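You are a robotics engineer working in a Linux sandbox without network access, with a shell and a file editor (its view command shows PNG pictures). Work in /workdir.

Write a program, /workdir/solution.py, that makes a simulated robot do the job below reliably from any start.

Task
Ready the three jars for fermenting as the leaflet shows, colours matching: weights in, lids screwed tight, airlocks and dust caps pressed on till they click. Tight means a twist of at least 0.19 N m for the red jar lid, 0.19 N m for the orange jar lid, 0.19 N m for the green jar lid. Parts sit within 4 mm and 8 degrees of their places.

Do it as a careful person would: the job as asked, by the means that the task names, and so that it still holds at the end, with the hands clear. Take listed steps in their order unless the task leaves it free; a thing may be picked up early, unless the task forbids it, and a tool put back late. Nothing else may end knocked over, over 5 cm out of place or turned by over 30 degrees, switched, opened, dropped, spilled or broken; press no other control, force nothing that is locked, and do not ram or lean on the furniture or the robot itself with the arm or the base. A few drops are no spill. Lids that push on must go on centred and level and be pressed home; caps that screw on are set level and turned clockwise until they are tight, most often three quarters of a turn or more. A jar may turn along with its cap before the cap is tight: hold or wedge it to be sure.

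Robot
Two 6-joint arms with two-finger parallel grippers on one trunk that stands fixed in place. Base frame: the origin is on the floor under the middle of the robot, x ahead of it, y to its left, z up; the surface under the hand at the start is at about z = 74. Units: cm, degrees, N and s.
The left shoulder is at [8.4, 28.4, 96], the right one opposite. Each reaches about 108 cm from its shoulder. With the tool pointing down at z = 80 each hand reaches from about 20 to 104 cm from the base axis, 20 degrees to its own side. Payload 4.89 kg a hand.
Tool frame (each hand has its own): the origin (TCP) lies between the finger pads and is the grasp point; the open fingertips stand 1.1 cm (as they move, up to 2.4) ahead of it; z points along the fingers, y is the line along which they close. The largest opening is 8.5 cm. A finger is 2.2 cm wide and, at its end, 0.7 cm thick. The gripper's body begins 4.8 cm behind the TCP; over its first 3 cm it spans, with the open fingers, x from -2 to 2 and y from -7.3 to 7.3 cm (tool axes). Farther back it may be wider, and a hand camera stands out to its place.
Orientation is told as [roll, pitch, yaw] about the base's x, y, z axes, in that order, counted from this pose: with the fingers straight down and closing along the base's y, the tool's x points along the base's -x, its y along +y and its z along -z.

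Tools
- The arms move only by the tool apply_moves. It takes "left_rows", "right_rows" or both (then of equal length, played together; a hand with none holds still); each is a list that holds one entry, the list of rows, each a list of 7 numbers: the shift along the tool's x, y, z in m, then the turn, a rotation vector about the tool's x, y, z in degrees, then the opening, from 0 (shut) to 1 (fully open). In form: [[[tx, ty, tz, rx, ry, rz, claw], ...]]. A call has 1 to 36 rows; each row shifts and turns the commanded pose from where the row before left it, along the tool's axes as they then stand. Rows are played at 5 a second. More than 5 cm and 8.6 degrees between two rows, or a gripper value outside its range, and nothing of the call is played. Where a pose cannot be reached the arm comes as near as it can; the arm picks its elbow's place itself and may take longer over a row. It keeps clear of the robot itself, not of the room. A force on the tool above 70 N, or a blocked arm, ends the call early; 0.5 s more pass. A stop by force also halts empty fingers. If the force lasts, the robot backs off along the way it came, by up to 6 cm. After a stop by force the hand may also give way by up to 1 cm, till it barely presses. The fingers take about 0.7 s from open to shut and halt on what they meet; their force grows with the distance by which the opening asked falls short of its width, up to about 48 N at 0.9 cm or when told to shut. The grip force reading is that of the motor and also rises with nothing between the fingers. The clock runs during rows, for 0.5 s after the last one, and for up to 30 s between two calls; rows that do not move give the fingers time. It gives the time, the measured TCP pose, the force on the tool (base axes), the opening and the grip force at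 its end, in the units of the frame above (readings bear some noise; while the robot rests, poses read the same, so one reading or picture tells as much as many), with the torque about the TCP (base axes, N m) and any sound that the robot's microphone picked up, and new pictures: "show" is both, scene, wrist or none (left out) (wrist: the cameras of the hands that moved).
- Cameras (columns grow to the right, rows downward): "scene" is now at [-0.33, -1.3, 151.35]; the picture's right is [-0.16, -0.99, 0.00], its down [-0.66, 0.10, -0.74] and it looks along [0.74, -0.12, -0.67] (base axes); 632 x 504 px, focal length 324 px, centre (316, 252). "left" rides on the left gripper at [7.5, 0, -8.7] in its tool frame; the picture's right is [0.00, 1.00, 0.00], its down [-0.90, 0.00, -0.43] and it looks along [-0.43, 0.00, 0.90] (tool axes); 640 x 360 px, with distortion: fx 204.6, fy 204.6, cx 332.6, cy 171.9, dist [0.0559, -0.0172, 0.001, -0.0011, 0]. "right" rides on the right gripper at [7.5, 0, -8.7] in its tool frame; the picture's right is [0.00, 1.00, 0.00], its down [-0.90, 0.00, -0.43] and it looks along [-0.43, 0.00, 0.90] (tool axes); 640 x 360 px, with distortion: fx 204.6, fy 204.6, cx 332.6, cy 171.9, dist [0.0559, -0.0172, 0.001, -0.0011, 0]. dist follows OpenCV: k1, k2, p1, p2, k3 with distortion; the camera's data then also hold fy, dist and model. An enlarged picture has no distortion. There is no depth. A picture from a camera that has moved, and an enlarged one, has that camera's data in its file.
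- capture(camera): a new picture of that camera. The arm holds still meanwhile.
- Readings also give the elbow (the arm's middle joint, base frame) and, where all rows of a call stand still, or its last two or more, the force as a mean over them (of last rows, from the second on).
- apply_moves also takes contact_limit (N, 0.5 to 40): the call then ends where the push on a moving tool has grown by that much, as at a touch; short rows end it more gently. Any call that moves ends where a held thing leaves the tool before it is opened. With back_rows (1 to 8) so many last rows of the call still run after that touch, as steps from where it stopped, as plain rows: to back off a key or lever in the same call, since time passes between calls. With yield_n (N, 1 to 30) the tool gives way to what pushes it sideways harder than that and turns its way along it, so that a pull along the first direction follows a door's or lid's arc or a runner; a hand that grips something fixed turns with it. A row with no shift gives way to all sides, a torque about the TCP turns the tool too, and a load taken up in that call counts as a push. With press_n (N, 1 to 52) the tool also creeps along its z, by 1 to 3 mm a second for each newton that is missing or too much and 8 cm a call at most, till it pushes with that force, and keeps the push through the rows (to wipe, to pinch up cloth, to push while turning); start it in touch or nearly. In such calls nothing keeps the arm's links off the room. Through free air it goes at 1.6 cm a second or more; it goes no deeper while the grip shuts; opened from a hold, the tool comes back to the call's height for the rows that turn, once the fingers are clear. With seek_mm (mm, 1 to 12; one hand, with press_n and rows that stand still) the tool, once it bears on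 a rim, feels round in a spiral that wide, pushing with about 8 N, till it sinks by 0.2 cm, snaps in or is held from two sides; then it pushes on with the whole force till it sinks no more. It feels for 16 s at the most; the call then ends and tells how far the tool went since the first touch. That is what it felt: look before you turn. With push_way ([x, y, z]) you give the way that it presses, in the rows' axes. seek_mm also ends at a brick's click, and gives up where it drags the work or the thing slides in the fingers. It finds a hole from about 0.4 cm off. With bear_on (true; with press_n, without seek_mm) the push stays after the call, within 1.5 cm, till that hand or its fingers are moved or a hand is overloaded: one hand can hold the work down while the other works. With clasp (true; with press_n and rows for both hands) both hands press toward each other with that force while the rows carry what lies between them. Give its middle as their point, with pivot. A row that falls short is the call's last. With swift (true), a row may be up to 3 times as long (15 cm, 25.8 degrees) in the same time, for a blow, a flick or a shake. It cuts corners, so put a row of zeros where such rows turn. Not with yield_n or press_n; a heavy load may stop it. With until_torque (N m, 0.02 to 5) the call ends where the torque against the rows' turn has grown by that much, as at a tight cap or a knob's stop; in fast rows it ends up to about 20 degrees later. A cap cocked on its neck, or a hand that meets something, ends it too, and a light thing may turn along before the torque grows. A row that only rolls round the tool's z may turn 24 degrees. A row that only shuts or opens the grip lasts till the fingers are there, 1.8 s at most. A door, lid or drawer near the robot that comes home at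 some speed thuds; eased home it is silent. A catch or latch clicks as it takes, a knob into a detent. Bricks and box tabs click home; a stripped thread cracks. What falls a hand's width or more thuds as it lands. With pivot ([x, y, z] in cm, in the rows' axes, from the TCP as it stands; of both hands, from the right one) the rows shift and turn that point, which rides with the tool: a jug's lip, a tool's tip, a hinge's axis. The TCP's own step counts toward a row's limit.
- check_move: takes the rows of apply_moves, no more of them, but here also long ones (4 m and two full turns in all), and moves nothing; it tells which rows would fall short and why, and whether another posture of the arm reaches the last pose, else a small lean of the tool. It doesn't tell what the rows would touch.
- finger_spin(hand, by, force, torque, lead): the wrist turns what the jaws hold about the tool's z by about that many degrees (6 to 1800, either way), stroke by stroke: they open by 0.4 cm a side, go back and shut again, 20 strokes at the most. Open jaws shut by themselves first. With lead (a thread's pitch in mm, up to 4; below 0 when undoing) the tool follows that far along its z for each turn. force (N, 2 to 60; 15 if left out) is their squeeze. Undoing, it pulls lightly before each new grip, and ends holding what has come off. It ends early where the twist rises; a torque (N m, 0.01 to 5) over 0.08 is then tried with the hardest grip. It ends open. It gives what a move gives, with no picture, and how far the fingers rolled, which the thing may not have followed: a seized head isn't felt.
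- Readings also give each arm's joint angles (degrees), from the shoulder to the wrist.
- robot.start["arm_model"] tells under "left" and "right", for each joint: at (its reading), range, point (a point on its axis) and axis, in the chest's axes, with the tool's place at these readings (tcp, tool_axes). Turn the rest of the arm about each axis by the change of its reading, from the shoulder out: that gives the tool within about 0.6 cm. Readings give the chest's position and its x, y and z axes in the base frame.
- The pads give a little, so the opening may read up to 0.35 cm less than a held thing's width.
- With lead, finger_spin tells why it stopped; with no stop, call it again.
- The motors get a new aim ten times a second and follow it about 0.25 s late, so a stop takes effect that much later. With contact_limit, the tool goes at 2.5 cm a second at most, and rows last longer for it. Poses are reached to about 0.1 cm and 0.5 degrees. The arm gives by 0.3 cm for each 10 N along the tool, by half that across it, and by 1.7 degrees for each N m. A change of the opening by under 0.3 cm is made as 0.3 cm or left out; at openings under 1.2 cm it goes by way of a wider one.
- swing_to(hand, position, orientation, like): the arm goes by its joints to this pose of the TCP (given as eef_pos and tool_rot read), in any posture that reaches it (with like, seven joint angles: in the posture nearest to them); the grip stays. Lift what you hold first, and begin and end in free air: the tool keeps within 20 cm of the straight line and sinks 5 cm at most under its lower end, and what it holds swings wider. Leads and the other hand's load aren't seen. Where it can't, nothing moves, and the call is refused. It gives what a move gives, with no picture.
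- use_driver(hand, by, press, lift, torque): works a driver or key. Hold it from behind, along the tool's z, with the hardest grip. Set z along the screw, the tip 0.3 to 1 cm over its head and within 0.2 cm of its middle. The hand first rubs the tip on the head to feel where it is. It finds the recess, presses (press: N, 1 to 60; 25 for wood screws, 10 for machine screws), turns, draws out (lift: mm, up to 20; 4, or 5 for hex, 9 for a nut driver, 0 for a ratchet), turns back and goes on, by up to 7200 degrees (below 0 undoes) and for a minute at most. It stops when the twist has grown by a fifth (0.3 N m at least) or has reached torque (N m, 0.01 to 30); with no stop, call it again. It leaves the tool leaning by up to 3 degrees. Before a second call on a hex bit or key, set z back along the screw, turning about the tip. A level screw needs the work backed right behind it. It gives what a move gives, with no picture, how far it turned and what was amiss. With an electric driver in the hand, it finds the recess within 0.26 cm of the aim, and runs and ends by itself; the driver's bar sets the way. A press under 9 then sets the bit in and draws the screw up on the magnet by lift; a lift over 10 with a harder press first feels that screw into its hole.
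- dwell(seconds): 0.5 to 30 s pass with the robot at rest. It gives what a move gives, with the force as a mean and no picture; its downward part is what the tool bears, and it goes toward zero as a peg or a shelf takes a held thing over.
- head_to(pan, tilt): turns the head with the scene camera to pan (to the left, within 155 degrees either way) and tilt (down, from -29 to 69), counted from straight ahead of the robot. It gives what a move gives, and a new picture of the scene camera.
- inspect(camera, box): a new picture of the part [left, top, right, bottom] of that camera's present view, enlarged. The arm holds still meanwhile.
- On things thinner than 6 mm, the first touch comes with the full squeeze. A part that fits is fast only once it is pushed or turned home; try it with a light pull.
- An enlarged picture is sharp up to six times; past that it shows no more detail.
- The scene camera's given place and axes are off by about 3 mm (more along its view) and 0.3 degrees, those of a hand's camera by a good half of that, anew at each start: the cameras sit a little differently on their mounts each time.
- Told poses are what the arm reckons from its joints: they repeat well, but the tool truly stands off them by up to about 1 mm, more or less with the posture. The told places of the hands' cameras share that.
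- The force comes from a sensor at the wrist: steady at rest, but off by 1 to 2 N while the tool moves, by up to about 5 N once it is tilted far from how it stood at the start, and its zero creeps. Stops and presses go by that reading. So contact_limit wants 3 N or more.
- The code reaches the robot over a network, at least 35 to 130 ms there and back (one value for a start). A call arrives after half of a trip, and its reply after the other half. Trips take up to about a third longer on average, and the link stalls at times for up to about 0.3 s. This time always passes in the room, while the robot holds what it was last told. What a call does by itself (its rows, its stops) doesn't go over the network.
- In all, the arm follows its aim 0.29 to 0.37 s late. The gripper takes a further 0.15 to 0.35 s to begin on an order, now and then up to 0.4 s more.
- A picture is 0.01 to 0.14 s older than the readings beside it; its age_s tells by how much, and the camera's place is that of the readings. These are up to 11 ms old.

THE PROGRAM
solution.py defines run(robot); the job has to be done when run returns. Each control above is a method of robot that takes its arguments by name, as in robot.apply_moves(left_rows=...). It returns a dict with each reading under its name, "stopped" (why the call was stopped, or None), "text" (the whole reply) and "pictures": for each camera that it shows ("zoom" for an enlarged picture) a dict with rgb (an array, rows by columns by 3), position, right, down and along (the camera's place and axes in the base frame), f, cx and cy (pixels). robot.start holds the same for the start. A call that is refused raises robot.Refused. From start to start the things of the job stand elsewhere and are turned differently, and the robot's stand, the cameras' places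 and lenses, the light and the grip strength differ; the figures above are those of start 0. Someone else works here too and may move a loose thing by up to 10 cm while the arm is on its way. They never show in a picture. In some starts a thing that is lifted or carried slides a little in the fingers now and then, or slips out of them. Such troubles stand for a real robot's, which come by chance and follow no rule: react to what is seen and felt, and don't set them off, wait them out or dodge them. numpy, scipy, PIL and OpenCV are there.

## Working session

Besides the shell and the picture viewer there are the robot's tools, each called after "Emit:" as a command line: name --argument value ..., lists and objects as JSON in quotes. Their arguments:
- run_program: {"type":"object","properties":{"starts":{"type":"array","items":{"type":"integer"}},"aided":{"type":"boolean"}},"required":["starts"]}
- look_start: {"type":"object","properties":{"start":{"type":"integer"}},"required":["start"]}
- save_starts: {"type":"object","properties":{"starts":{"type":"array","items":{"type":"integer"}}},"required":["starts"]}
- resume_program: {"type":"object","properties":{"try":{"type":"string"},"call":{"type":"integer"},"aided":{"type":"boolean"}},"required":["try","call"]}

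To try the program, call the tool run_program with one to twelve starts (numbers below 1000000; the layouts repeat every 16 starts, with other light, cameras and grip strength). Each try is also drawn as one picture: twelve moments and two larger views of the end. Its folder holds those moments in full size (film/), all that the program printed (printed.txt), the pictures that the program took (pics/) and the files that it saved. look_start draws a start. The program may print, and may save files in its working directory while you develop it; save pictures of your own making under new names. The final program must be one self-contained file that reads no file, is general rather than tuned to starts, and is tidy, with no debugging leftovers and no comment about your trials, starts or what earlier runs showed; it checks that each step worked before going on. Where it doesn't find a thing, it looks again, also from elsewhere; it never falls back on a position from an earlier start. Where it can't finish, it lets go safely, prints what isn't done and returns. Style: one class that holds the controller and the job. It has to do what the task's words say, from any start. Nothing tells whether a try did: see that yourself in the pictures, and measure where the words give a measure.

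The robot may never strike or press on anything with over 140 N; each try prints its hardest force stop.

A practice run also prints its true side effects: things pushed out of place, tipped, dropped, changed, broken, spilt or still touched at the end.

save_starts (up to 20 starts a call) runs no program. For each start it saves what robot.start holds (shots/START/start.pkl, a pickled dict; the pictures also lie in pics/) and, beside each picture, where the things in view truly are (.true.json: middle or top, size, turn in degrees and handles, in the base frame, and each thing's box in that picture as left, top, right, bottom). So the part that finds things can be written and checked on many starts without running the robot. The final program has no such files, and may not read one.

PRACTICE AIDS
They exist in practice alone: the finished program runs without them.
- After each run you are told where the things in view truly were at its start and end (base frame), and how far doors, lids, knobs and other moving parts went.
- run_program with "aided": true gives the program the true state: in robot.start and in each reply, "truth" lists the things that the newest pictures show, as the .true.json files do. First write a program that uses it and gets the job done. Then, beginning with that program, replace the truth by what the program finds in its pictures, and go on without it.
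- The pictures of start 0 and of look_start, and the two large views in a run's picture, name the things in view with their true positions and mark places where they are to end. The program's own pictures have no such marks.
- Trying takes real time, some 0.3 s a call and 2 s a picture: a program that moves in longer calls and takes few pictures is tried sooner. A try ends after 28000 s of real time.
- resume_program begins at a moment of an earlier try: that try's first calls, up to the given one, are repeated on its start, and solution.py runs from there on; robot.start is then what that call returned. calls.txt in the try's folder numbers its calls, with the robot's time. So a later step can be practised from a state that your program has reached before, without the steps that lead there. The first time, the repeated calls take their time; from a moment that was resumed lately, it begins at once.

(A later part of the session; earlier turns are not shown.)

```bash
cd /workdir && cat src/a_base.py
```

```text
"""Readies three jars for fermenting: jars into the holder, weights, lids, airlocks, dust caps.

Units are cm, degrees and newtons, in the base frame. A tool pose is [x, y, z, yaw, tilt]: the
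fingers always close along a level line, and a positive tilt puts the hand camera underneath.
"""
import re
from contextlib import suppress
from functools import cache
from itertools import product
from types import SimpleNamespace as Record

import cv2
import numpy as np
from scipy.ndimage import gaussian_filter1d, maximum_filter1d
from scipy.sparse.csgraph import dijkstra
from scipy.spatial.transform import Rotation

TABLE = 74.0
X, Y, UP = np.eye(3)
DOWNWARD = np.diag([-1.0, 1.0, -1.0])
SIDES = {"left": -1, "right": 1}
COLOURS = ("red", "orange", "green")
STAGES = ("jar", "weight", "lid", "airlock", "cap")
ARM_BASE = np.array([6.0, 42.0, 96.02])
UPPER_ARM, FOREARM, WRIST_ASIDE, WRIST_LINK, TOOL_LENGTH = 42.5, 39.2, 13.4, 10.0, 24.21
ELBOW = np.array([13.0, 42.0, 13.0])
CAMERA_PLACE, CAMERA_SIGHT = np.array([7.5, 0, -8.7]), np.array([-0.43, 0, 0.903])
CAMERA_AXES = np.transpose([Y, np.cross(CAMERA_SIGHT, Y), CAMERA_SIGHT])
PAD_EDGES = [((0.94, 4.53, -2.3), (0.94, 4.53, 0.3)), ((0.94, 5.06, -2.3), (0.94, 5.06, -0.1)),
             ((0.94, 4.53, -2.48), (0.94, 5.06, -2.48)), ((0.94, 4.53, 1.01), (0.94, 5.06, 1.01)),
             ((-1.06, 4.26, -2.3), (-1.06, 4.26, 0.2))]
PARKED = {"left": np.array([48.0, 54, 108, 0, 0]), "right": np.array([48.0, -58, 108, 0, 0])}
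YAWS = np.arange(-180.0, 180, 15)
TILTS = np.arange(-60.0, 61, 15)

# The parts are round. layers: (low, high, radius there, radius there, paint), from the foot up;
# hollow: height and radius of the recess underneath; rims: (height, radius) of the sharp edges;
# grips: for each lean of the axis at which the part can rest, the grip's height and width, and
# how far the fingertips reach past it; seat: height of the mounted part's foot over the table;
# entry: how far it goes into or onto the part below; tilts: the least, best and greatest tilt of
# the tool for mounting it.
SHAPES = {
    "jar": Record(
        layers=[(0.3, 8.5, 2.75, 2.75, "glass"), (9.1, 10.5, 2.48, 2.48, "glass"),
                (0.4, 7.6, 2.38, 2.38, "colour")],
        rims=[(10.5, 2.48), (10.5, 2.24), (7.6, 2.26)],
        radius=2.75, height=10.5, hollow=(0, 0), seat=0.8, entry=2.0, tilts=(-65, 0, 65),
        grips={0: (7.5, 5.5, 1.1), 90: (6.0, 5.5, 1.1)}),
    "weight": Record(
        layers=[(0.0, 0.7, 2.05, 2.05, "colour"), (0.7, 2.2, 0.7, 0.7, "colour")],
        rims=[(0.1, 2.05), (0.7, 2.05), (2.17, 0.6)],
        radius=2.05, height=2.2, hollow=(0, 0), seat=8.4, entry=2.9, tilts=(-4, 0, 4),
        grips={0: (1.9, 1.4, 0.4), 134: (0.6, 4.1, 0.4)}),
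    "lid": Record(
        layers=[(0.0, 1.6, 2.9, 2.9, "colour"), (1.6, 1.9, 0.94, 0.94, "black")],
        rims=[(0.04, 2.89), (1.6, 2.89), (1.6, 0.94), (1.87, 0.94), (0.0, 2.53), (1.3, 2.53)],
        radius=2.9, height=1.9, hollow=(1.3, 2.53), seat=10.05, entry=1.25, tilts=(-50, 0, 50),
        grips={0: (1.0, 5.76, 0.65), 90: (1.15, 5.76, 0.6), 180: (0.7, 5.76, 0.8)}),
    "airlock": Record(
        layers=[(3.0, 6.9, 1.6, 1.6, "glass"), (3.0, 5.55, 0.8, 0.8, "pale"),
                (0.0, 0.9, 0.4, 0.4, "colour"), (0.9, 1.8, 0.89, 0.89, "colour"),
                (1.8, 2.6, 0.89, 1.59, "colour"), (2.6, 3.0, 1.59, 1.59, "colour")],
        rims=[(0.04, 0.34), (0.9, 0.89), (2.6, 1.59), (3.0, 1.6), (6.9, 1.59)],
        radius=1.6, height=6.9, hollow=(0, 0), seat=11.0, entry=0.95, tilts=(25, 45, 95),
        grips={0: (4.6, 3.18, 1.1), 90: (4.6, 3.18, 1.1)}),
    "cap": Record(
        layers=[(0.0, 1.4, 1.95, 1.95, "colour")],
        rims=[(0.06, 1.95), (1.36, 1.92), (0.0, 1.68), (1.0, 1.68)],
        radius=1.95, height=1.4, hollow=(1.0, 1.68), seat=16.9, entry=1.0, tilts=(-50, 0, 50),
        grips={0: (0.9, 3.9, 0.6), 90: (1.05, 3.9, 0.55), 180: (0.6, 3.9, 0.7)}),
}
HOLDER = np.array([26.0, 8.4, 2.8])
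RACK = np.array([19.0, 5.0, 1.55])
RACK_HOLES = np.array([(x, 0, 0.65) for x in (-6.8, 0, 6.8)])
POCKETS = {"red": -8.5, "orange": 0.0, "green": 8.5}
POCKET_RADIUS, WEB = 2.88, 3.1
TIGHT = 0.28  # N m: the 0.19 that is asked for, with a margin for the sensor's noise

# Hues as (log red/green, log blue/green), once the picture is balanced on the table top.
TABLE_RGB = np.array([72.0, 95.0, 128.0])
HUES = [("table", -0.28, 0.30), ("glass", -0.13, 0.13), ("white", -0.02, 0.0),
        ("wood", 0.26, -0.38), ("red", 1.15, 0.03), ("red", 0.75, 0.25),
        ("orange", 0.52, -0.72), ("orange", 0.62, -0.5), ("green", -0.8, -0.56),
        ("green", -0.4, -0.62), ("pale red", 0.28, 0.09), ("pale orange", 0.2, -0.13),
        ("pale green", -0.35, -0.1)]
TINTS = [name for name, _, _ in HUES] + ["black", "known"]


def turn(axis, degrees):
    """Rotation matrix, or a stack of them, about an axis."""
    return Rotation.from_rotvec(np.multiply.outer(degrees, axis), degrees=True).as_matrix()


def wrap(degrees):
    return (degrees + 180) % 360 - 180


def length(vectors):
    return np.sqrt(np.square(vectors).sum(-1))


def heading(vector):
    return np.degrees(np.arctan2(vector[1], vector[0]))


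def copy_of(thing, **changes):
    return Record(**{**vars(thing), **changes})


def circle(height, radius, count=48):
    """Points and tangents of a circle round the z axis."""
    angles = np.linspace(0, 2 * np.pi, count, endpoint=False)
    spokes = np.stack([np.cos(angles), np.sin(angles), 0 * angles], -1)
    return radius * spokes + height * UP, np.cross(UP, spokes)


def line(start, end, count):
    """Points and tangents of a straight edge, without its very ends."""
    points = np.linspace(start, end, count + 2)[1:-1]
    return points, np.tile((end - start) / length(end - start), (count, 1))


def corners(thing):
    """The corners of a box-shaped thing, the lower four first."""
    ring = [(-0.5, -0.5), (0.5, -0.5), (0.5, 0.5), (-0.5, 0.5)]
    unit = np.array([(x, y, z) for z in (0, 1) for x, y in ring])
    return thing.pos + (unit * thing.size) @ thing.rot.T


def middle(thing):
    height = SHAPES[thing.kind].height if thing.kind in SHAPES else thing.size[2]
    return thing.pos + thing.rot[:, 2] * height / 2


def extents(thing):
    """Half the size of the box along the base's axes that encloses a thing."""
    if thing.kind not in SHAPES:
        return np.abs(thing.rot) @ thing.size / 2
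    shape, axis = SHAPES[thing.kind], np.minimum(np.abs(thing.rot[:, 2]), 1)
    return axis * shape.height / 2 + np.sqrt(1 - axis ** 2) * shape.radius


def distance(thing, points):
    """Signed distance from points to the cylinder or box that encloses a thing."""
    local = (points - middle(thing)) @ thing.rot
    if thing.kind in SHAPES:
        shape = SHAPES[thing.kind]
        over = [np.hypot(local[..., 0], local[..., 1]) - shape.radius,
                np.abs(local[..., 2]) - shape.height / 2]
    else:
        over = [np.abs(local[..., i]) - thing.size[i] / 2 for i in range(3)]
    outside = np.sqrt(sum(np.maximum(part, 0) ** 2 for part in over))
    return outside + np.minimum(np.maximum.reduce(over), 0)


def opaque_at(thing, points):
    """Which points lie inside the thing's opaque matter."""
    if thing.kind not in SHAPES:
        return distance(thing, points) < -0.02
    shape, local = SHAPES[thing.kind], (points - thing.pos) @ thing.rot
    radius, height = np.hypot(local[..., 0], local[..., 1]), local[..., 2]
    inside = np.any([radius < np.interp(height, (low, high), (below, above), 0, 0) - 0.04
                     for low, high, below, above, paint in shape.layers if paint != "glass"], 0)
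    solid = (height > shape.hollow[0]) | (radius > shape.hollow[1])
    return inside & solid & (height < shape.height - 0.05)


def outline(thing, eye):
    """Points and tangents of a thing's edges and of its contour as seen from the eye."""
    if thing.kind in SHAPES:
        shape = SHAPES[thing.kind]
        seen_from = (eye - thing.pos) @ thing.rot
        edges = [circle(height, radius, int(20 * radius) + 8) for height, radius in shape.rims]
        for low, high, below, above, _ in shape.layers:
            level = below + (above - below) * (seen_from[2] - low) / (high - low)
            if abs(level) < length(seen_from[:2]):
                half = np.degrees(np.arccos(level / length(seen_from[:2])))
                for spoke in turn(UP, heading(seen_from) + np.array([-half, half])) @ X:
                    edges.append(line(below * spoke + low * UP, above * spoke + high * UP,
                                      min(2 + int(3 * (high - low)), 14)))
    else:
        box = corners(copy_of(thing, pos=0, rot=np.eye(3)))
        edges = [line(box[level + i], box[level + (i + 1) % 4], int(thing.size[i % 2] * (1 + level / 4)))
                 for level in (0, 4) for i in range(4)]
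        if thing.kind == "holder":
            points, tangents = circle(thing.size[2], POCKET_RADIUS)
            edges += [(points + offset * X, tangents) for offset in POCKETS.values()]
    points, tangents = (np.concatenate(column) for column in zip(*edges))
    return thing.pos + points @ thing.rot.T, tangents @ thing.rot.T


def project(view, points):
    """Pixel places of points in an undistorted picture."""
    local = (points - view.eye) @ view.axes
    return view.centre + view.focal * local[..., :2] / np.maximum(local[..., 2:], 0.5)


def lift(view, pixels, height):
    """Where the rays through pixels meet a level plane."""
    flat = (np.asarray(pixels, float) - view.centre) / view.focal
    rays = flat @ view.axes[:, :2].T + view.axes[:, 2]
    return view.eye + rays * (height - view.eye[2]) / np.minimum(rays[..., 2:], -0.02)


def disc(radius):
    return cv2.getStructuringElement(cv2.MORPH_ELLIPSE, (2 * radius + 1,) * 2)


def fill(image, pixels, value):
    """Paints the convex hull of the pixels."""
    hull = cv2.convexHull(np.round(16 * np.clip(pixels, -9999, 9999)).astype(np.int32))
    cv2.fillConvexPoly(image, hull, value, shift=4)


def hulls(thing):
    """(paint, points) for each convex piece of a thing, in drawing order."""
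    if thing.kind not in SHAPES:
        return [("colour", corners(thing))]
    return [(paint, thing.pos + np.concatenate([circle(low, below, 24)[0],
                                                circle(high, above, 24)[0]]) @ thing.rot.T)
            for low, high, below, above, paint in SHAPES[thing.kind].layers]


def surface(*things):
    """Points that span the things."""
    return np.concatenate([points for thing in things for _, points in hulls(thing)])


def resting(thing, place, yaw, lean):
    """The part as it rests on the table with its middle over a place."""
    shape = SHAPES[thing.kind]
    rot = turn(UP, yaw) @ turn(Y, lean)
    rested = copy_of(thing, pos=np.append(place[:2], 0) - rot[:, 2] * shape.height / 2, rot=rot)
    rested.pos[2] = TABLE + (rested.pos[2] - surface(rested)[:, 2].min() if lean else 0)
    return rested


def tip_reach(width):
    """How far the fingertips stand ahead of the TCP at an opening."""
    return np.sqrt(5.75 ** 2 - (width / 2 - 0.57) ** 2) - 3.3


def frames(poses):
    """The tool's axes at a pose, or at each of many."""
    return turn(UP, poses[..., 3]) @ turn(Y, -poses[..., 4]) @ DOWNWARD


def moved(poses, shift):
    """Poses shifted without turning."""
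    shift = np.asarray(shift, float)
    return poses + np.concatenate([shift, 0 * shift[..., :2]], -1)


def arm(hand, poses):
    """For each pose: the reach to spare (below 0 if the arm can't take the pose), the yaw counted
    within the last joint's range, and balls (x, y, z, radius) that enclose wrist and forearm."""
    side, rot = SIDES[hand], frames(poses)
    base = ARM_BASE * (1, -side, 1)
    wrist = poses[:, :3] - TOOL_LENGTH * rot[..., 2] - base
    span = np.maximum(length(wrist[:, :2]), WRIST_ASIDE)
    swing = heading(wrist.T) - side * np.degrees(np.arcsin(WRIST_ASIDE / span))
    ahead, across = turn(UP, swing) @ X, turn(UP, swing) @ Y
    link = np.cross(rot[..., 2], across)
    bend = length(link)
    link /= bend[:, None] + 1e-9
    end = wrist - WRIST_LINK * link - side * WRIST_ASIDE * across
    spare = UPPER_ARM + FOREARM - length(end)
    cosine = (length(end) ** 2 + UPPER_ARM ** 2 - FOREARM ** 2) / (2 * UPPER_ARM * length(end))
    rise = np.arctan2(end[:, 2], (end * ahead).sum(1)) + np.arccos(np.clip(cosine, -1, 1))
    elbow = UPPER_ARM * (np.cos(rise)[:, None] * ahead + np.sin(rise)[:, None] * UP)
    rolled_out = (rot[..., 0] * link).sum(1) > np.cos(np.radians(7))
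    folded_back = side * (rot[..., 2] * across).sum(1) < -0.81
    spare[rolled_out | folded_back | (bend < 0.4) | (span < 36)] = -1
    joint = wrist - WRIST_LINK * link
    centres = [wrist, joint, (joint + end) / 2, *(end + (elbow - end) * t for t in (0, 0.2, 0.4, 0.6))]
    balls = np.insert(np.stack(centres, 1) + base, 3, 6.0, axis=2)
    return spare - 0.4, swing + wrap(poses[:, 3] - swing), balls


def gripper_balls(width):
    """Balls (x, y, z, radius) that enclose the gripper and its camera, in the tool's axes."""
    half, tip = width / 2, tip_reach(width)
    side = [(x, half + 0.33, tip - 0.33, 0.33) for x in (-0.4, 0.4)]
    side += [(x, half + 0.33, tip - back, 0.33) for x in (-0.8, 0.8) for back in (0.75, 1.5, 2.3, 3.2)]
    side += [(x, half + 0.85, tip - back, 0.48) for x in (-0.35, 0.35) for back in (1.1, 2, 2.9, 3.7)]
    links = [*np.linspace((half + 2.2, tip - 5.1), (6.1, -6.6 - 0.28 * width), 4),
             *np.linspace((half + 1.1, tip - 4.4), (1.5, -7), 3)]
    side += [(x, y, z, 1.0) for x in (-1, 1) for y, z in links]
    side += [(0, 1.5, -6.8, 2), (0, 4.2, -9.3, 2.2), (7.7, 0.7, -9.5, 1.5), (8.4, 0.7, -10.7, 1.5)]
    body = [(0, 0, z, 4.1) for z in (-11, -14, -17, -20)] + [(-3.8, 0, -10, 2.5), (5.8, 0, -12, 1.6)]
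    return np.array(side + [(x, -y, z, radius) for x, y, z, radius in side] + body)


def load_balls(load):
    """Points all over a held part, as balls without size, in the tool's axes."""
    points = [circle(height, np.interp(height, (low, high), (below, above)), 12)[0]
              for low, high, below, above, _ in SHAPES[load.kind].layers
              for height in np.linspace(low, high, 2 + int((high - low) / 2))]
    return np.insert(load.pos + np.concatenate(points) @ load.rot.T, 3, 0, axis=1)


def clearance(hand, poses, width, load, obstacles, low=0.0):
    """For each pose, how far arm, gripper and load keep from the obstacles (up to 3 cm).

    It is below 0 also for a pose out of reach, or where anything is less than low over the table.
    """
    spare, _, links = arm(hand, poses)
    gaps = np.where(spare < 0, -1.0, 3.0)
    valid = np.flatnonzero(spare >= 0)
    if not len(valid):
        return gaps
    balls = gripper_balls(width)
    if load is not None:
        balls = np.concatenate([balls, load_balls(load)])
    centres = poses[valid, None, :3] + balls[:, :3] @ np.swapaxes(frames(poses[valid]), 1, 2)
    centres = np.concatenate([centres, links[valid, :, :3]], 1)
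    radii = np.concatenate([balls[:, 3], links[0, :, 3]])
    x, y, bottoms = centres[..., 0].copy(), centres[..., 1].copy(), centres[..., 2] - radii
    gaps[valid] = np.minimum(3, bottoms[:, radii > 0.5].min(1) - TABLE)
    gaps[valid[bottoms.min(1) < TABLE + np.broadcast_to(low, len(poses))[valid] - 0.05]] = -1
    for thing in obstacles:
        centre, extent = middle(thing), extents(thing) + 3
        rows, columns = np.nonzero((bottoms < centre[2] + extent[2])
                                   & (np.abs(x - centre[0]) < extent[0] + radii)
                                   & (np.abs(y - centre[1]) < extent[1] + radii))
        if len(rows):
            np.minimum.at(gaps, valid[rows], distance(thing, centres[rows, columns]) - radii[columns])
    return gaps


def in_tool(thing, pos, rot):
    """A thing's pose in the axes of a tool."""
    return copy_of(thing, pos=(thing.pos - pos) @ rot, rot=rot.T @ thing.rot)


def in_base(load, pos, rot):
    """A held thing's pose in the base frame."""
    return copy_of(load, pos=pos + rot @ load.pos, rot=rot @ load.rot)


def attitude(load):
    """The tilt of the tool at which a held part stands upright."""
    return np.degrees(np.arctan2(-load.rot[0, 2], -load.rot[2, 2]))


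def lean_of(thing):
    """0 for a part that stands, 90 for one on its side, more for one that is upside down."""
    lean = np.degrees(np.arccos(np.clip(thing.rot[2, 2], -1, 1)))
    return min(SHAPES[thing.kind].grips, key=lambda rest: abs(rest - lean))


def grip_on(part):
    """Height and width of the grip on a resting part, and how far the fingertips reach past."""
    return SHAPES[part.kind].grips[lean_of(part)]


def setting_down(load):
    """The tool's tilt and the part's lean for putting a held part down: an airlock on its side,
    the others upright if that can be, else so that they tip upright or can be taken afresh."""
    upright = attitude(load)
    if abs(load.rot[1, 2]) > 0.8:
        return 0, 90
    if load.kind != "airlock" and -67 < upright < (67 if load.kind == "jar" else 52):
        return upright, 0
    lean = 90 if load.kind in ("airlock", "jar") or abs(upright) > 110 else abs(upright) - 45
    return upright - np.copysign(lean, upright), lean


def kindred(colour):
    """The tints in which a colour can show under glare or in shade, the palest last."""
    return ("orange", "wood", "pale orange") if colour in ("orange", "wood") else (colour, "pale " + colour)


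def gains(colour):
    """How much each tint of a pixel speaks for each paint of a thing of this colour."""
    kin, pale = dict.fromkeys(kindred(colour), 0.5), kindred(colour)[-1]
    votes = {
        "around": (0, {colour: -1.2}),
        "glass": (0, {"glass": 0.5, "white": 0.5, pale: 0.5, colour: -0.5}),
        "pale": (0, {"table": -1, "glass": 0.3, "white": 0.5, pale: 1, colour: -0.5}),
        "black": (0.5, {"known": 0, "black": 1, colour: -1}),
        "colour": (-0.5, {"table": -1, "white": 0, "black": 0, "known": 0, **kin, colour: 1}),
    }
    return {paint: np.float32([table.get(tint, other) for tint in TINTS])
            for paint, (other, table) in votes.items()}


def match_paints(view, tints, thing, roam):
    """Slides a thing's painted silhouette over the tints by up to roam pixels.

    Gives the best gain, the gain of a perfect match (both in cm2) and the thing moved there.
    """
    pieces = [(paint, project(view, points)) for paint, points in hulls(thing)]
    scale = view.focal / max((middle(thing) - view.eye) @ view.axes[:, 2], 3)
    cell = 0.15 if thing.kind in SHAPES else 0.3
    step, border, spare = scale * cell, round(0.6 / cell), int(roam / (scale * cell)) + 2
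    pixels = np.concatenate([piece for _, piece in pieces])
    origin = pixels.min(0) - step * border
    size = np.minimum(np.ptp(pixels, axis=0) / step, 300).astype(int) + 2 * border + 1
    votes = gains(thing.colour)
    stencil = np.zeros(size[::-1], np.uint8)
    for paint, piece in pieces:
        fill(stencil, (piece - origin) / step, list(votes).index(paint) + 1)
    stencil[(cv2.dilate(stencil, disc(border)) > 0) & (stencil == 0)] = 1
    window = cv2.warpAffine(tints, np.column_stack([step * np.eye(2), origin - step * spare]),
                            (size + 2 * spare).tolist(), borderValue=TINTS.index("known"),
                            flags=cv2.INTER_NEAREST | cv2.WARP_INVERSE_MAP)
    total = sum(cv2.matchTemplate(vote[window], np.float32(stencil == number), cv2.TM_CCORR)
                for number, vote in enumerate(votes.values(), 1) if (stencil == number).any())
    _, gain, _, best = cv2.minMaxLoc(total)
    centre = middle(thing)
    found = lift(view, project(view, centre) + step * (np.array(best) - spare), centre[2])
    return gain * cell ** 2, (stencil > 2).sum() * cell ** 2, copy_of(thing, pos=thing.pos + found - centre)


def match_edges(view, points, tangents, motions, done):
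    """Finds the blend of small motions that lays a model's edges on those of the picture.

    Each motion has the size that is to be expected of it, and done tells how much of it has been
    made before. Gives the blend and the share of the points that then lie on an edge.
    """
    pixels = project(view, points)
    along = project(view, points + 0.01 * tangents) - pixels
    normals = along[:, ::-1] * (1, -1) / (length(along)[:, None] + 1e-9)
    slopes = 100 * np.stack([((project(view, points + 0.01 * motion) - pixels) * normals).sum(-1)
                             for motion in motions], -1)
    sharp = max(0.8, 0.03 * view.focal / np.mean((points - view.eye) @ view.axes[:, 2]))
    reach = int(np.clip(3 * length(slopes).max(), 10, 120))
    offsets = np.arange(-2 * reach, 2 * reach + 1) / 2
    probes = np.float32(pixels[:, None] + offsets[:, None] * normals[:, None])
    profile = cv2.remap(view.shades, probes, None, cv2.INTER_CUBIC, borderMode=cv2.BORDER_REPLICATE)
    contrast = length(np.gradient(gaussian_filter1d(profile, 1.5, axis=1), 0.5, axis=1))
    edges = (contrast == maximum_filter1d(contrast, 7, axis=1)) * contrast ** 2 / (contrast ** 2 + 9)
    blend = np.zeros(len(motions))
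    if not done.any():
        chance = np.random.default_rng(0)
        nearness = gaussian_filter1d(edges, 3 * sharp, axis=1) * 7.5 * sharp
        trials = chance.normal(size=(5000, len(motions))) * np.linspace(0, 1.6, 5000)[:, None]
        for _ in range(4):
            columns = np.clip(np.rint(2 * (trials @ slopes.T + reach)).astype(int), 0, 4 * reach)
            merit = nearness[np.arange(len(points)), columns].mean(1) - 0.01 * length(trials) ** 2
            best = trials[np.argsort(-merit)[:60]]
            a, b, c = chance.choice(best, (3, 1500))
            trials = np.concatenate([best, a + (b - c) * chance.normal(size=(1500, 1))])
        blend = best[0]
    for spread in sharp * np.array([2, 2, 1.5, 1.5, 1, 1, 1, 1]):
        pull = edges * np.exp(-0.5 * ((offsets - (slopes @ blend)[:, None]) / spread) ** 2)
        share = pull / (pull.sum(1, keepdims=True) + 0.2) * 40 / (len(points) * sharp ** 2)
        blend = np.linalg.solve(slopes.T * share.sum(1) @ slopes + np.eye(len(motions)),
                                slopes.T @ (share @ offsets) - done)
    close = np.abs(offsets - (slopes @ blend)[:, None]) < 1.5 * sharp
    return blend, (edges * close).max(1).mean()
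```

```bash
cd /workdir && cat src/b_see.py src/d_move.py
```

```text
class JarSetter:
    """Sees the table, plans for both arms, moves them and does the job."""

    def __init__(self, robot):
        self.robot = robot
        self.state = dict(robot.start)
        self.opening = {hand: min(self.state[hand + "_width"], 8.5) for hand in SIDES}
        self.camera_error = {camera: np.zeros(3) for camera in ("scene", *SIDES)}
        self.balance = {}
        self.scene = self.table = self.load = None
        self.leaflet = Record(pos=None)
        self.rack, self.holder = (
            Record(kind=kind, name=kind, colour="wood", size=size, pos=None, tumbled=False)
            for kind, size in (("rack", RACK), ("holder", HOLDER)))
        sorts = [(kind, f"{colour} {kind}", colour)
                 for kind in ("jar", "lid", "cap", "airlock") for colour in COLOURS]
        sorts += [("weight", f"{rank} weight", "white") for rank in ("first", "second", "third")]
        self.parts = [Record(kind=kind, name=name, colour=colour, pos=None, stack=None, mishaps=0,
                             last_seen=None, tumbled=False, fast=kind in ("jar", "weight"))
                      for kind, name, colour in sorts]
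        self.stacks = {colour: [] for colour in COLOURS}
        self.kept_clear = []
        self.clicked = False
        self.chance = np.random.default_rng(0)

    # ---------------------------------------------------------------- pictures

    def view_of(self, picture, camera):
        """A picture with its camera's geometry."""
        view = Record(camera=camera, rgb=picture["rgb"], focal=picture["f"],
                      eye=np.array(picture["position"], float),
                      axes=np.transpose([picture[axis] for axis in ("right", "down", "along")]),
                      centre=np.array([picture["cx"], picture["cy"]]) - 0.5)
        if camera in SIDES:
            place = CAMERA_PLACE + self.camera_error[camera]
            view.eye = self.frame(camera)[0] + view.axes @ CAMERA_AXES.T @ place
        else:
            view.eye += self.camera_error[camera]
        return view

    def develop(self, view):
        """Adds each pixel's tint, and the shades in which edges are looked for."""
        smooth = cv2.GaussianBlur(np.float32(view.rgb), (0, 0), 1.0) + 4
        red, green, blue = np.moveaxis(smooth, -1, 0)
        bare = (blue > 1.3 * red) & (blue > 1.1 * green) & (green > 45)
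        if bare.mean() > 0.05:
            self.balance[view.camera] = np.float32(TABLE_RGB / np.median(smooth[bare], 0))
        smooth *= self.balance.get(view.camera, 1)
        warm, cold = np.log(red / green), np.log(blue / green)
        view.tints = np.uint8(np.argmin([np.hypot(warm - a, cold - b) for _, a, b in HUES], 0))
        view.tints[smooth.max(-1) < 27] = TINTS.index("black")
        view.shades = np.dstack([(red + green + blue) / 3, red - green, blue - green])
        return view

    @staticmethod
    def tinted(tints, *names):
        return np.isin(TINTS, names)[tints]

    def enlarge(self, camera, low, high):
        """An enlarged picture that covers the pixels from low to high."""
        size = np.array(self.robot.start["pictures"][camera]["rgb"].shape[1::-1])
        half = size / 2 * np.clip(((high - low) / size).max(), 1 / 6, 1)
        centre = np.clip((low + high) / 2, half, size - half)
        box = np.concatenate([centre - half, centre + half]).round().astype(int).tolist()
        return self.view_of(self.robot.inspect(camera=camera, box=box)["pictures"]["zoom"], camera)

    def look(self, hand, points, margin=1.5):
        """An enlarged picture from a hand's camera that shows these points."""
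        pos, rot = self.frame(hand)
        lens = self.robot.start["pictures"][hand]
        camera = Record(eye=pos + rot @ CAMERA_PLACE, axes=rot @ CAMERA_AXES, focal=lens["f"],
                        centre=np.array([lens["cx"], lens["cy"]]))
        pixels = project(camera, points)
        border = margin * camera.focal / length(points - camera.eye).mean()
        return self.develop(self.enlarge(hand, pixels.min(0) - border, pixels.max(0) + border))

    def panorama(self):
        """One sharp picture of the table, pieced together from enlarged scene pictures."""
        spots = self.table_spots(0)
        pixels = project(self.scene, np.concatenate([spots, spots + 5 * UP]))
        low, high = pixels.min(0), pixels.max(0)
        size = (4 * (high - low)).astype(int)
        whole = copy_of(self.scene, focal=4 * self.scene.focal, centre=4 * (self.scene.centre - low),
                        rgb=np.zeros((size[1], size[0], 3), np.uint8))
        cuts = np.linspace(low[0], high[0], 4)
        marks = corners(self.table)[4:]
        for left, right in zip(cuts, cuts[1:]):
            tile = self.enlarge("scene", np.array([left - 2, low[1]]), np.array([right + 2, high[1]]))
            warp = cv2.getPerspectiveTransform(np.float32(project(tile, marks)),
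                                               np.float32(project(whole, marks)))
            cv2.warpPerspective(tile.rgb, warp, size.tolist(), whole.rgb, cv2.INTER_LINEAR,
                                cv2.BORDER_TRANSPARENT)
        return self.develop(whole)

    def calibrate(self, hand):
        """Finds how a hand's camera sits on its mount from where it shows the open finger pads."""
        edges = [line(np.multiply(start, (1, side, 1)), np.multiply(end, (1, side, 1)), 10)
                 for start, end in PAD_EDGES for side in (-1, 1)]
        pos, rot = self.frame(hand)
        points, tangents = (np.concatenate(column) @ rot.T for column in zip(*edges))
        view, motions, done = self.look(hand, pos + points), 0.35 * rot.T, np.zeros(3)
        for _ in range(3):
            blend, support = match_edges(view, pos + points + done @ motions, tangents, motions, done)
            done += blend
        if support > 0.7:
            self.camera_error[hand] -= 0.35 * done

    # ---------------------------------------------------------------- finding things

    def things(self, *but):
        """Everything whose place on the table is known."""
        return [thing for thing in (self.leaflet, self.rack, self.holder, *self.parts)
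                if thing.pos is not None and not any(thing is other for other in but)]

    @staticmethod
    def box_round(kind, points, low, high):
        """The smallest upright box round points, seen from above."""
        centre, size, yaw = cv2.minAreaRect(np.float32(points[:, :2]))
        return Record(kind=kind, name=kind, pos=np.array([*centre, low]), rot=turn(UP, yaw),
                      size=np.array([*size, high - low]))

    @staticmethod
    def blobs(mask):
        """The outlines of a mask's patches, the largest first."""
        found, _ = cv2.findContours(np.uint8(mask), cv2.RETR_EXTERNAL, cv2.CHAIN_APPROX_NONE)
        return [blob[:, 0] for blob in sorted(found, key=cv2.contourArea, reverse=True)]

    def on_table(self, points, margin):
        local = (points - self.table.pos) @ self.table.rot
        return (np.abs(local[..., :2]) < self.table.size[:2] / 2 - margin).all(-1)

    def table_spots(self, margin):
        """A grid of places on the table, as far out as the hands reach and a little more."""
        spots = np.array(list(product(np.arange(35, 125, 2.5), np.arange(-100, 100, 2.5), [TABLE])))
        return spots[self.on_table(spots, margin) & (self.stretch(spots) < 118 - margin)]

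    @staticmethod
    def stretch(points):
        """How far points are from the nearer arm's base, seen from above."""
        return np.hypot(points[..., 0] - ARM_BASE[0], np.abs(points[..., 1]) - ARM_BASE[1])

    def find_table(self, view):
        """Finds the table top, and the leaflet that stands on it."""
        bare = cv2.morphologyEx(np.uint8(self.tinted(view.tints, "table")), cv2.MORPH_OPEN, disc(2))
        for hand, side in SIDES.items():  # the elbows' covers are as blue as the table
            elbow = Record(pos=self.state[hand + "_elbow"] - ELBOW / 2 * UP, size=ELBOW,
                           rot=turn(UP, side * self.state[hand + "_joint angles"][0]))
            fill(bare, project(view, corners(elbow)), 0)
        ahead = project(view, np.array([80, 0, TABLE])).tolist()
        top = max(self.blobs(bare), key=lambda blob: cv2.pointPolygonTest(cv2.convexHull(blob), ahead, True))
        self.table = self.box_round("table", lift(view, top, TABLE), TABLE - 3, TABLE)
        rows, columns = np.indices(bare.shape)
        inside = self.on_table(lift(view, np.dstack([columns, rows]), TABLE), 3)
        paper = cv2.medianBlur(np.uint8(self.tinted(view.tints, "white") & inside), 5)
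        for blob in self.blobs(cv2.morphologyEx(paper, cv2.MORPH_CLOSE, np.ones((1, 9))))[:1]:
            foot = lift(view, [(column, blob[blob[:, 0] == column, 1].max() + 1)
                               for column in np.unique(blob[:, 0])], TABLE)
            straight = max((foot[length(np.cross(foot - a, b - a)) < 0.7 * length(b - a)]
                            for a, b in product(foot[::5], foot[2::5])), key=len, default=foot)
            along = straight[-1] - straight[0]
            if length(along) > 15:
                along /= length(along)
                ends = np.array([straight[0] - 2 * along, straight[-1] + 2 * along])
                ground = np.concatenate([ends, ends + 16 * np.cross(UP, along)])
                self.leaflet = self.box_round("leaflet", ground, TABLE, TABLE + 28)

    def unexplained(self, view, sought):
        """A picture's tints, blanked where they can't be those of the thing that is sought."""
        known = np.ones_like(view.tints)
        spots = self.table_spots(2.5)
        fill(known, project(view, spots[(spots - view.eye) @ view.axes[:, 2] > 3]), 0)
        for thing in self.things(sought):
            may_bear = sought.tumbled and thing is not self.leaflet or thing is self.rack
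            for paint, points in hulls(thing):
                if paint != "glass" and ((points - view.eye) @ view.axes[:, 2]).max() > 3:
                    fill(known, project(view, points), 2 if may_bear and thing.colour != sought.colour else 1)
        known[(known == 2) & self.tinted(view.tints, sought.colour)] = 0
        return np.where(known, np.uint8(TINTS.index("known")), view.tints)

    def share_of(self, view, thing, *tints):
        """The share of a thing's coloured matter that shows in these tints."""
        mask = np.zeros_like(view.tints)
        for paint, points in hulls(thing):
            if paint == "colour":
                fill(mask, project(view, points), 1)
        return self.tinted(view.tints[mask > 0], *tints).sum() / max(mask.sum(), 1)

    @staticmethod
    def postures(thing):
        """The ways in which a thing may rest on the table, in a list for each lean."""
        if thing.kind not in SHAPES:
            return [[copy_of(thing, pos=TABLE * UP, rot=turn(UP, yaw)) for yaw in range(0, 180, 3)]]
        leans = [90] if thing.kind == "airlock" else SHAPES[thing.kind].grips if thing.tumbled else [0]
        return [[resting(thing, 0 * X, yaw, lean) for yaw in (YAWS if lean % 180 else [0])]
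                for lean in leans]

    def find_racked(self, view, part):
        """Sees whether an airlock stands in a hole of the rack, and notes it there if it does."""
        for hole in self.rack.pos + RACK_HOLES @ self.rack.rot.T:
            fitted, support = self.fit_resting(view, copy_of(part, pos=hole, rot=np.eye(3)), 0.3)
            if support > 0.6 and self.share_of(view, fitted, *kindred(part.colour)) > 0.5:
                self.place(part, fitted)
                return True
        return False

    def candidates(self, view, thing):
        """Resting poses at which a thing's silhouette suits the picture: (gain, pose), best first."""
        tints = self.unexplained(view, thing)
        mask = cv2.erode(np.uint8(gains(thing.colour)["colour"][tints] > 0), np.ones((5, 5)))
        matches = []
        for blob, ways in product(self.blobs(mask)[:6], self.postures(thing)):
            place = lift(view, (blob.min(0) + blob.max(0)) / 2, middle(ways[0])[2])
            span = np.ptp(blob, axis=0).max()
            if span * length(place - view.eye) > 0.8 * view.focal:
                guesses = [copy_of(way, pos=way.pos + place * (1, 1, 0)) for way in ways]
                tries = [match_paints(view, tints, guess, span / 2 + 6) for guess in guesses]
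                tries.sort(key=lambda match: -match[0])
                matches += [match_paints(view, tints, found, 6) for _, _, found in tries[:3]]
        matches.sort(key=lambda match: -match[0])
        return [(gain, found) for gain, full, found in matches
                if gain > 0.33 * full and self.on_table(middle(found), 0)]

    def gap_round(self, thing, pose):
        """How far a thing at a pose would be from the others; below 0 if it would be within one."""
        points = np.vstack([surface(pose), middle(pose)])
        others = self.things(thing, self.leaflet)
        return min((distance(other, points).min() for other in others), default=np.inf)

    def search(self, view, thing):
        """Looks for a thing all over a picture and notes where it is."""
        if thing.kind == "airlock" and self.rack.pos is not None and self.find_racked(view, thing):
            return True
        best = needed = 0
        for gain, found in self.candidates(view, thing):
            if gain < needed:
                break
            fits = [self.fit_resting(view, found, 0.3)]
            if thing.tumbled and view.camera in SIDES:
                shifts = [0.4 * X, 0.4 * Y, (view.eye - middle(found)) / 15]
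                propped, support = self.fit(view, found, shifts, 15 * found.rot.T[:2])
                if surface(propped)[:, 2].min() > TABLE - 0.2 and self.gap_round(thing, propped) < 0.4:
                    fits.append((propped, support - 0.12))
            for fitted, support in fits:
                evidence = (support - 0.5) * self.showing(view, fitted).sum()
                if evidence > 11 and gain ** 2 * evidence > best and self.gap_round(thing, fitted) > -0.7:
                    best, needed = gain ** 2 * evidence, 0.7 * gain
                    self.place(thing, fitted)
        return best > 0

    def place(self, thing, pose):
        """Notes a thing's new pose; the holder keeps its sense and takes its jars along."""
        rot = pose.rot
        if thing is self.holder and hasattr(thing, "rot"):
            rot = rot if rot[:, 0] @ thing.rot[:, 0] > 0 else turn(UP, 180) @ rot
            for colour, stack in self.stacks.items():
                pocket = pose.pos + POCKETS[colour] * rot[:, 0]
                for part in stack:
                    if length((part.pos - pocket)[:2]) > 0.3:
                        part.pos = np.append(pocket[:2], part.pos[2])
        thing.pos, thing.rot = pose.pos, rot

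    def in_sight(self, view, thing, points):
        """Which of a thing's points the camera has a free view of."""
        pixels = project(view, points)
        free = ((pixels > 3) & (pixels < np.array(view.tints.shape[::-1]) - 4)).all(-1)
        rays = view.eye - points
        steps = np.minimum(np.geomspace(0.1, 20, 50) / length(rays)[:, None], 0.9)
        samples = points[:, None] + steps[..., None] * rays[:, None]
        held = [self.held()] if self.load else []
        for other in [thing] + [other for other in self.things() + held if other.name != thing.name]:
            if distance(other, samples[0]).min() < np.ptp(points, axis=0).max():
                free &= ~opaque_at(other, samples).any(1)
        if view.camera in SIDES:
            pos, rot = self.frame(view.camera)
            width = self.width(view.camera)
            x, y, z = np.moveaxis((samples - pos) @ rot, -1, 0)
            back, out = tip_reach(width) - z, np.abs(y) - width / 2
            finger = (np.abs(x) < 1.3) & (back > -0.1) & (out > -0.1) & (out < np.maximum(1.5, back - 1))
            free &= ~finger.any(1)
        return free

    def showing(self, view, thing):
        """Which points of a thing's outline are in sight."""
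        return self.in_sight(view, thing, outline(thing, view.eye)[0])

    def fit(self, view, thing, shifts, turns=(), pivot=None):
        """Refines a thing's pose by its edges, within the expected shifts and turns.

        Gives the refined thing, and from 0 to about 1 how well the picture bears it out.
        """
        fitted, pivot = copy_of(thing), middle(thing) if pivot is None else pivot
        shifts, turns = np.array(shifts), np.reshape(turns, (-1, 3))
        done = np.zeros(len(shifts) + len(turns))
        for _ in range(3):
            points, tangents = outline(fitted, view.eye)
            seen = self.in_sight(view, fitted, points)
            if seen.sum() < 15:
                return copy_of(thing), 0
            motions = [*shifts, *(np.cross(np.radians(axis), points[seen] - pivot) for axis in turns)]
            blend, support = match_edges(view, points[seen], tangents[seen], motions, done)
            done += blend
            shift, spin = blend[:len(shifts)] @ shifts, turn(blend[len(shifts):] @ turns, 1)
            fitted.pos, fitted.rot = pivot + shift + spin @ (fitted.pos - pivot), spin @ fitted.rot
            pivot = pivot + shift
        return fitted, support / (0.72 if thing.kind == "jar" else 1)

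    def fit_resting(self, view, thing, spread):
        """Refines the pose of a thing that can only have slid and swung round on what bears it."""
        swing = 6 * spread if thing.kind not in SHAPES else 20 * spread if lean_of(thing) % 180 else 0
        fitted, support = self.fit(view, thing, np.diag([spread, spread, 0.06]), [swing * UP] if swing else [])
        fitted.pos[2] = thing.pos[2]
        return fitted, support

    def refind(self, view, thing):
        """Finds a thing again close to where it was; tells whether it is there."""
        roam = 1.5 * view.focal / length(middle(thing) - view.eye)
        gain, full, found = match_paints(view, view.tints, thing, roam)
        fitted, support = max((self.fit_resting(view, guess, 0.3) for guess in (thing, found)),
                              key=lambda result: result[1])
        there = (support > (0.55 if gain > 0.2 * full else 0.66)
                 and self.share_of(view, fitted, "table") < 0.15)
        if there:
            self.place(thing, fitted)
        return there

    def find_seated(self, view, part, colour):
        """Sees whether a part sits on the jar of a colour, and notes it there if it does."""
        seat = self.seated(part.kind, colour)
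        guess = copy_of(part, pos=seat.pos + 0.2 * UP, rot=seat.rot)
        fitted, support = self.fit(view, guess, 0.2 * np.eye(3))
        there = (support > 0.66 and length(fitted.pos - guess.pos) < 0.6
                 and self.share_of(view, fitted, *kindred(part.colour)) > 0.3)
        if there:
            part.pos, part.rot, part.stack = np.append(fitted.pos[:2], seat.pos[2]), seat.rot, colour
            self.stacks[colour].append(part)
        return there

    def label_votes(self, view):
        """Above 0 if the holder's labels show that its ends are told apart rightly, else below."""
        holder, votes = self.holder, 0
        side = np.sign((view.eye - holder.pos) @ holder.rot[:, 1])
        for end in (-1, 1):
            face = [(end * POCKETS["green"] + x, side * (HOLDER[1] / 2 + 0.05), z)
                    for x in np.linspace(-2.7, 2.7, 25) for z in np.linspace(0.8, 2.0, 6)]
            points = holder.pos + face @ holder.rot.T
            rays = view.eye - points
            seen = self.in_sight(view, holder, points) & (side * rays @ holder.rot[:, 1] > 0.2 * length(rays))
            column, row = project(view, points[seen]).round().astype(int).T
            green, red, wood = (self.tinted(view.tints[row, column], *names).sum() / len(face) for names in (
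                ("green", "pale green"), ("red", "pale red"), ("wood", "pale orange")))
            votes += side * 0.3 if wood > 0.7 else end * (green - red)
        return votes

    # ---------------------------------------------------------------- moving

    def frame(self, hand):
        """The measured place and axes of a tool."""
        rot = Rotation.from_euler("xyz", self.state[hand + "_tool_rot"], degrees=True).as_matrix()
        return np.array(self.state[hand + "_eef_pos"], float), rot @ DOWNWARD

    def pose(self, hand):
        pos, rot = self.frame(hand)
        return np.array([*pos, heading(rot[:, 1]) - 90, np.degrees(np.arctan2(-rot[2, 0], -rot[2, 2]))])

    def width(self, hand):
        return self.state[hand + "_width"]

    def held(self):
        """The held part, in the base frame."""
        return in_base(self.load, *self.frame(self.load.hand))

    def play(self, hand, rows, **options):
        """Plays rows of shifts and turns; gives why they were stopped, if they were."""
        rows = [[*map(float, row), self.opening[hand] / 8.5] for row in rows]
        for first in range(0, len(rows), 36):
            reply = self.robot.apply_moves(**{hand + "_rows": [rows[first:first + 36]]}, **options)
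            self.state.update(reply)
            self.clicked |= bool(re.search(r"heard:.*(snap|click)", reply["text"]))
            if reply["stopped"]:
                return reply["stopped"]
        return None

    def follow(self, hand, poses, **options):
        """Moves through the poses, a row each; gives why it was stopped, if it was."""
        pos, rot = self.frame(hand)
        rows = []
        for pose, axes in zip(poses, frames(np.array(poses))):
            rows.append([*(pose[:3] - pos) @ rot / 100,
                         *Rotation.from_matrix(rot.T @ axes).as_rotvec(degrees=True)])
            pos, rot = pose[:3], axes
        stopped = self.play(hand, rows, **options)
        if self.load and ("left the tool" in (stopped or "") or self.width(hand) < self.load.width - 0.6):
            self.play(hand, np.zeros((5, 6)))
            if self.width(hand) < 0.7:
                part, self.load = self.load.part, None
                part.last_seen, part.tumbled = self.frame(hand)[0], True
                raise RuntimeError(f"the {part.name} slipped out of the fingers")
        return stopped

    def glide(self, hand, goal, step=1.5, **options):
        """Moves straight to a pose close by; gives why it was stopped, if it was."""
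        start = self.pose(hand)
        start[3] = goal[3] + wrap(start[3] - goal[3])
        count = int(max(length(goal[:3] - start[:3]) / step, length(goal[3:] - start[3:]) / 6)) + 1
        return self.follow(hand, np.linspace(start, goal, count + 1)[1:], **options)

    def rise(self, hand, height):
        """Goes straight up, as far as asked or as the arm reaches."""
        poses = moved(np.tile(self.pose(hand), (8, 1)), np.linspace(height, 0, 8)[:, None] * UP)
        self.glide(hand, poses[np.argmax(arm(hand, poses)[0] > -0.3)], 1.2)

    def grip(self, hand, opening):
        self.opening[hand] = float(min(opening, 8.5))
        self.play(hand, np.zeros((4, 6)))

    def travel(self, hand, goal, opening=None):
        """Moves to a pose on a free way, with the other arm out of it."""
        other = next(name for name in SIDES if name != hand)
        if goal is not PARKED[hand]:
            self.park(other)
        if opening is not None:
            self.opening[hand] = float(opening)
        for _ in range(3):
            path = self.route(hand, goal, max(self.width(hand), self.opening[hand]), self.load)
            poses = []
            for start, end in zip(path, path[1:]):
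                count = max(length(end[:3] - start[:3]) / 4, length(end[3:] - start[3:]) / 8)
                steps = np.cumsum([0.3, 0.6, *np.ones(max(0, int(count - 0.9))), 0.6, 0.3, 0.1])
                poses += [start + (end - start) * step / steps[-1] for step in steps]
            if self.follow(hand, poses):
                break
            pos, rot = self.frame(hand)
            if length(pos - goal[:3]) < 0.7 and np.abs(rot - frames(goal)).max() < 0.04:
                return
        raise RuntimeError(f"the {hand} arm didn't get where it should")

    def park(self, hand):
        """Takes an empty hand off the table and out of the scene camera's view."""
        if length(self.frame(hand)[0] - PARKED[hand][:3]) > 3:
            self.travel(hand, PARKED[hand])

    def roll_room(self, hand):
        """How far the last joint can still turn the tool clockwise."""
        return 168 - SIDES[hand] * self.state[hand + "_joint angles"][6]

    def roll(self, hand, degrees, step, **options):
        """Turns the upright tool clockwise; tells whether a rising torque stopped it."""
        count = int(abs(degrees) / step) + 1
        stopped = self.play(hand, [[0, 0, 0, 0, 0, degrees / count]] * count, **options)
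        return "torque" in (stopped or "")

    def press(self, hand, force, rows):
        """Presses straight down with a force for some rows."""
        down = -self.frame(hand)[1][2]
        return self.play(hand, np.zeros((rows, 6)), press_n=force, push_way=down.tolist())
```

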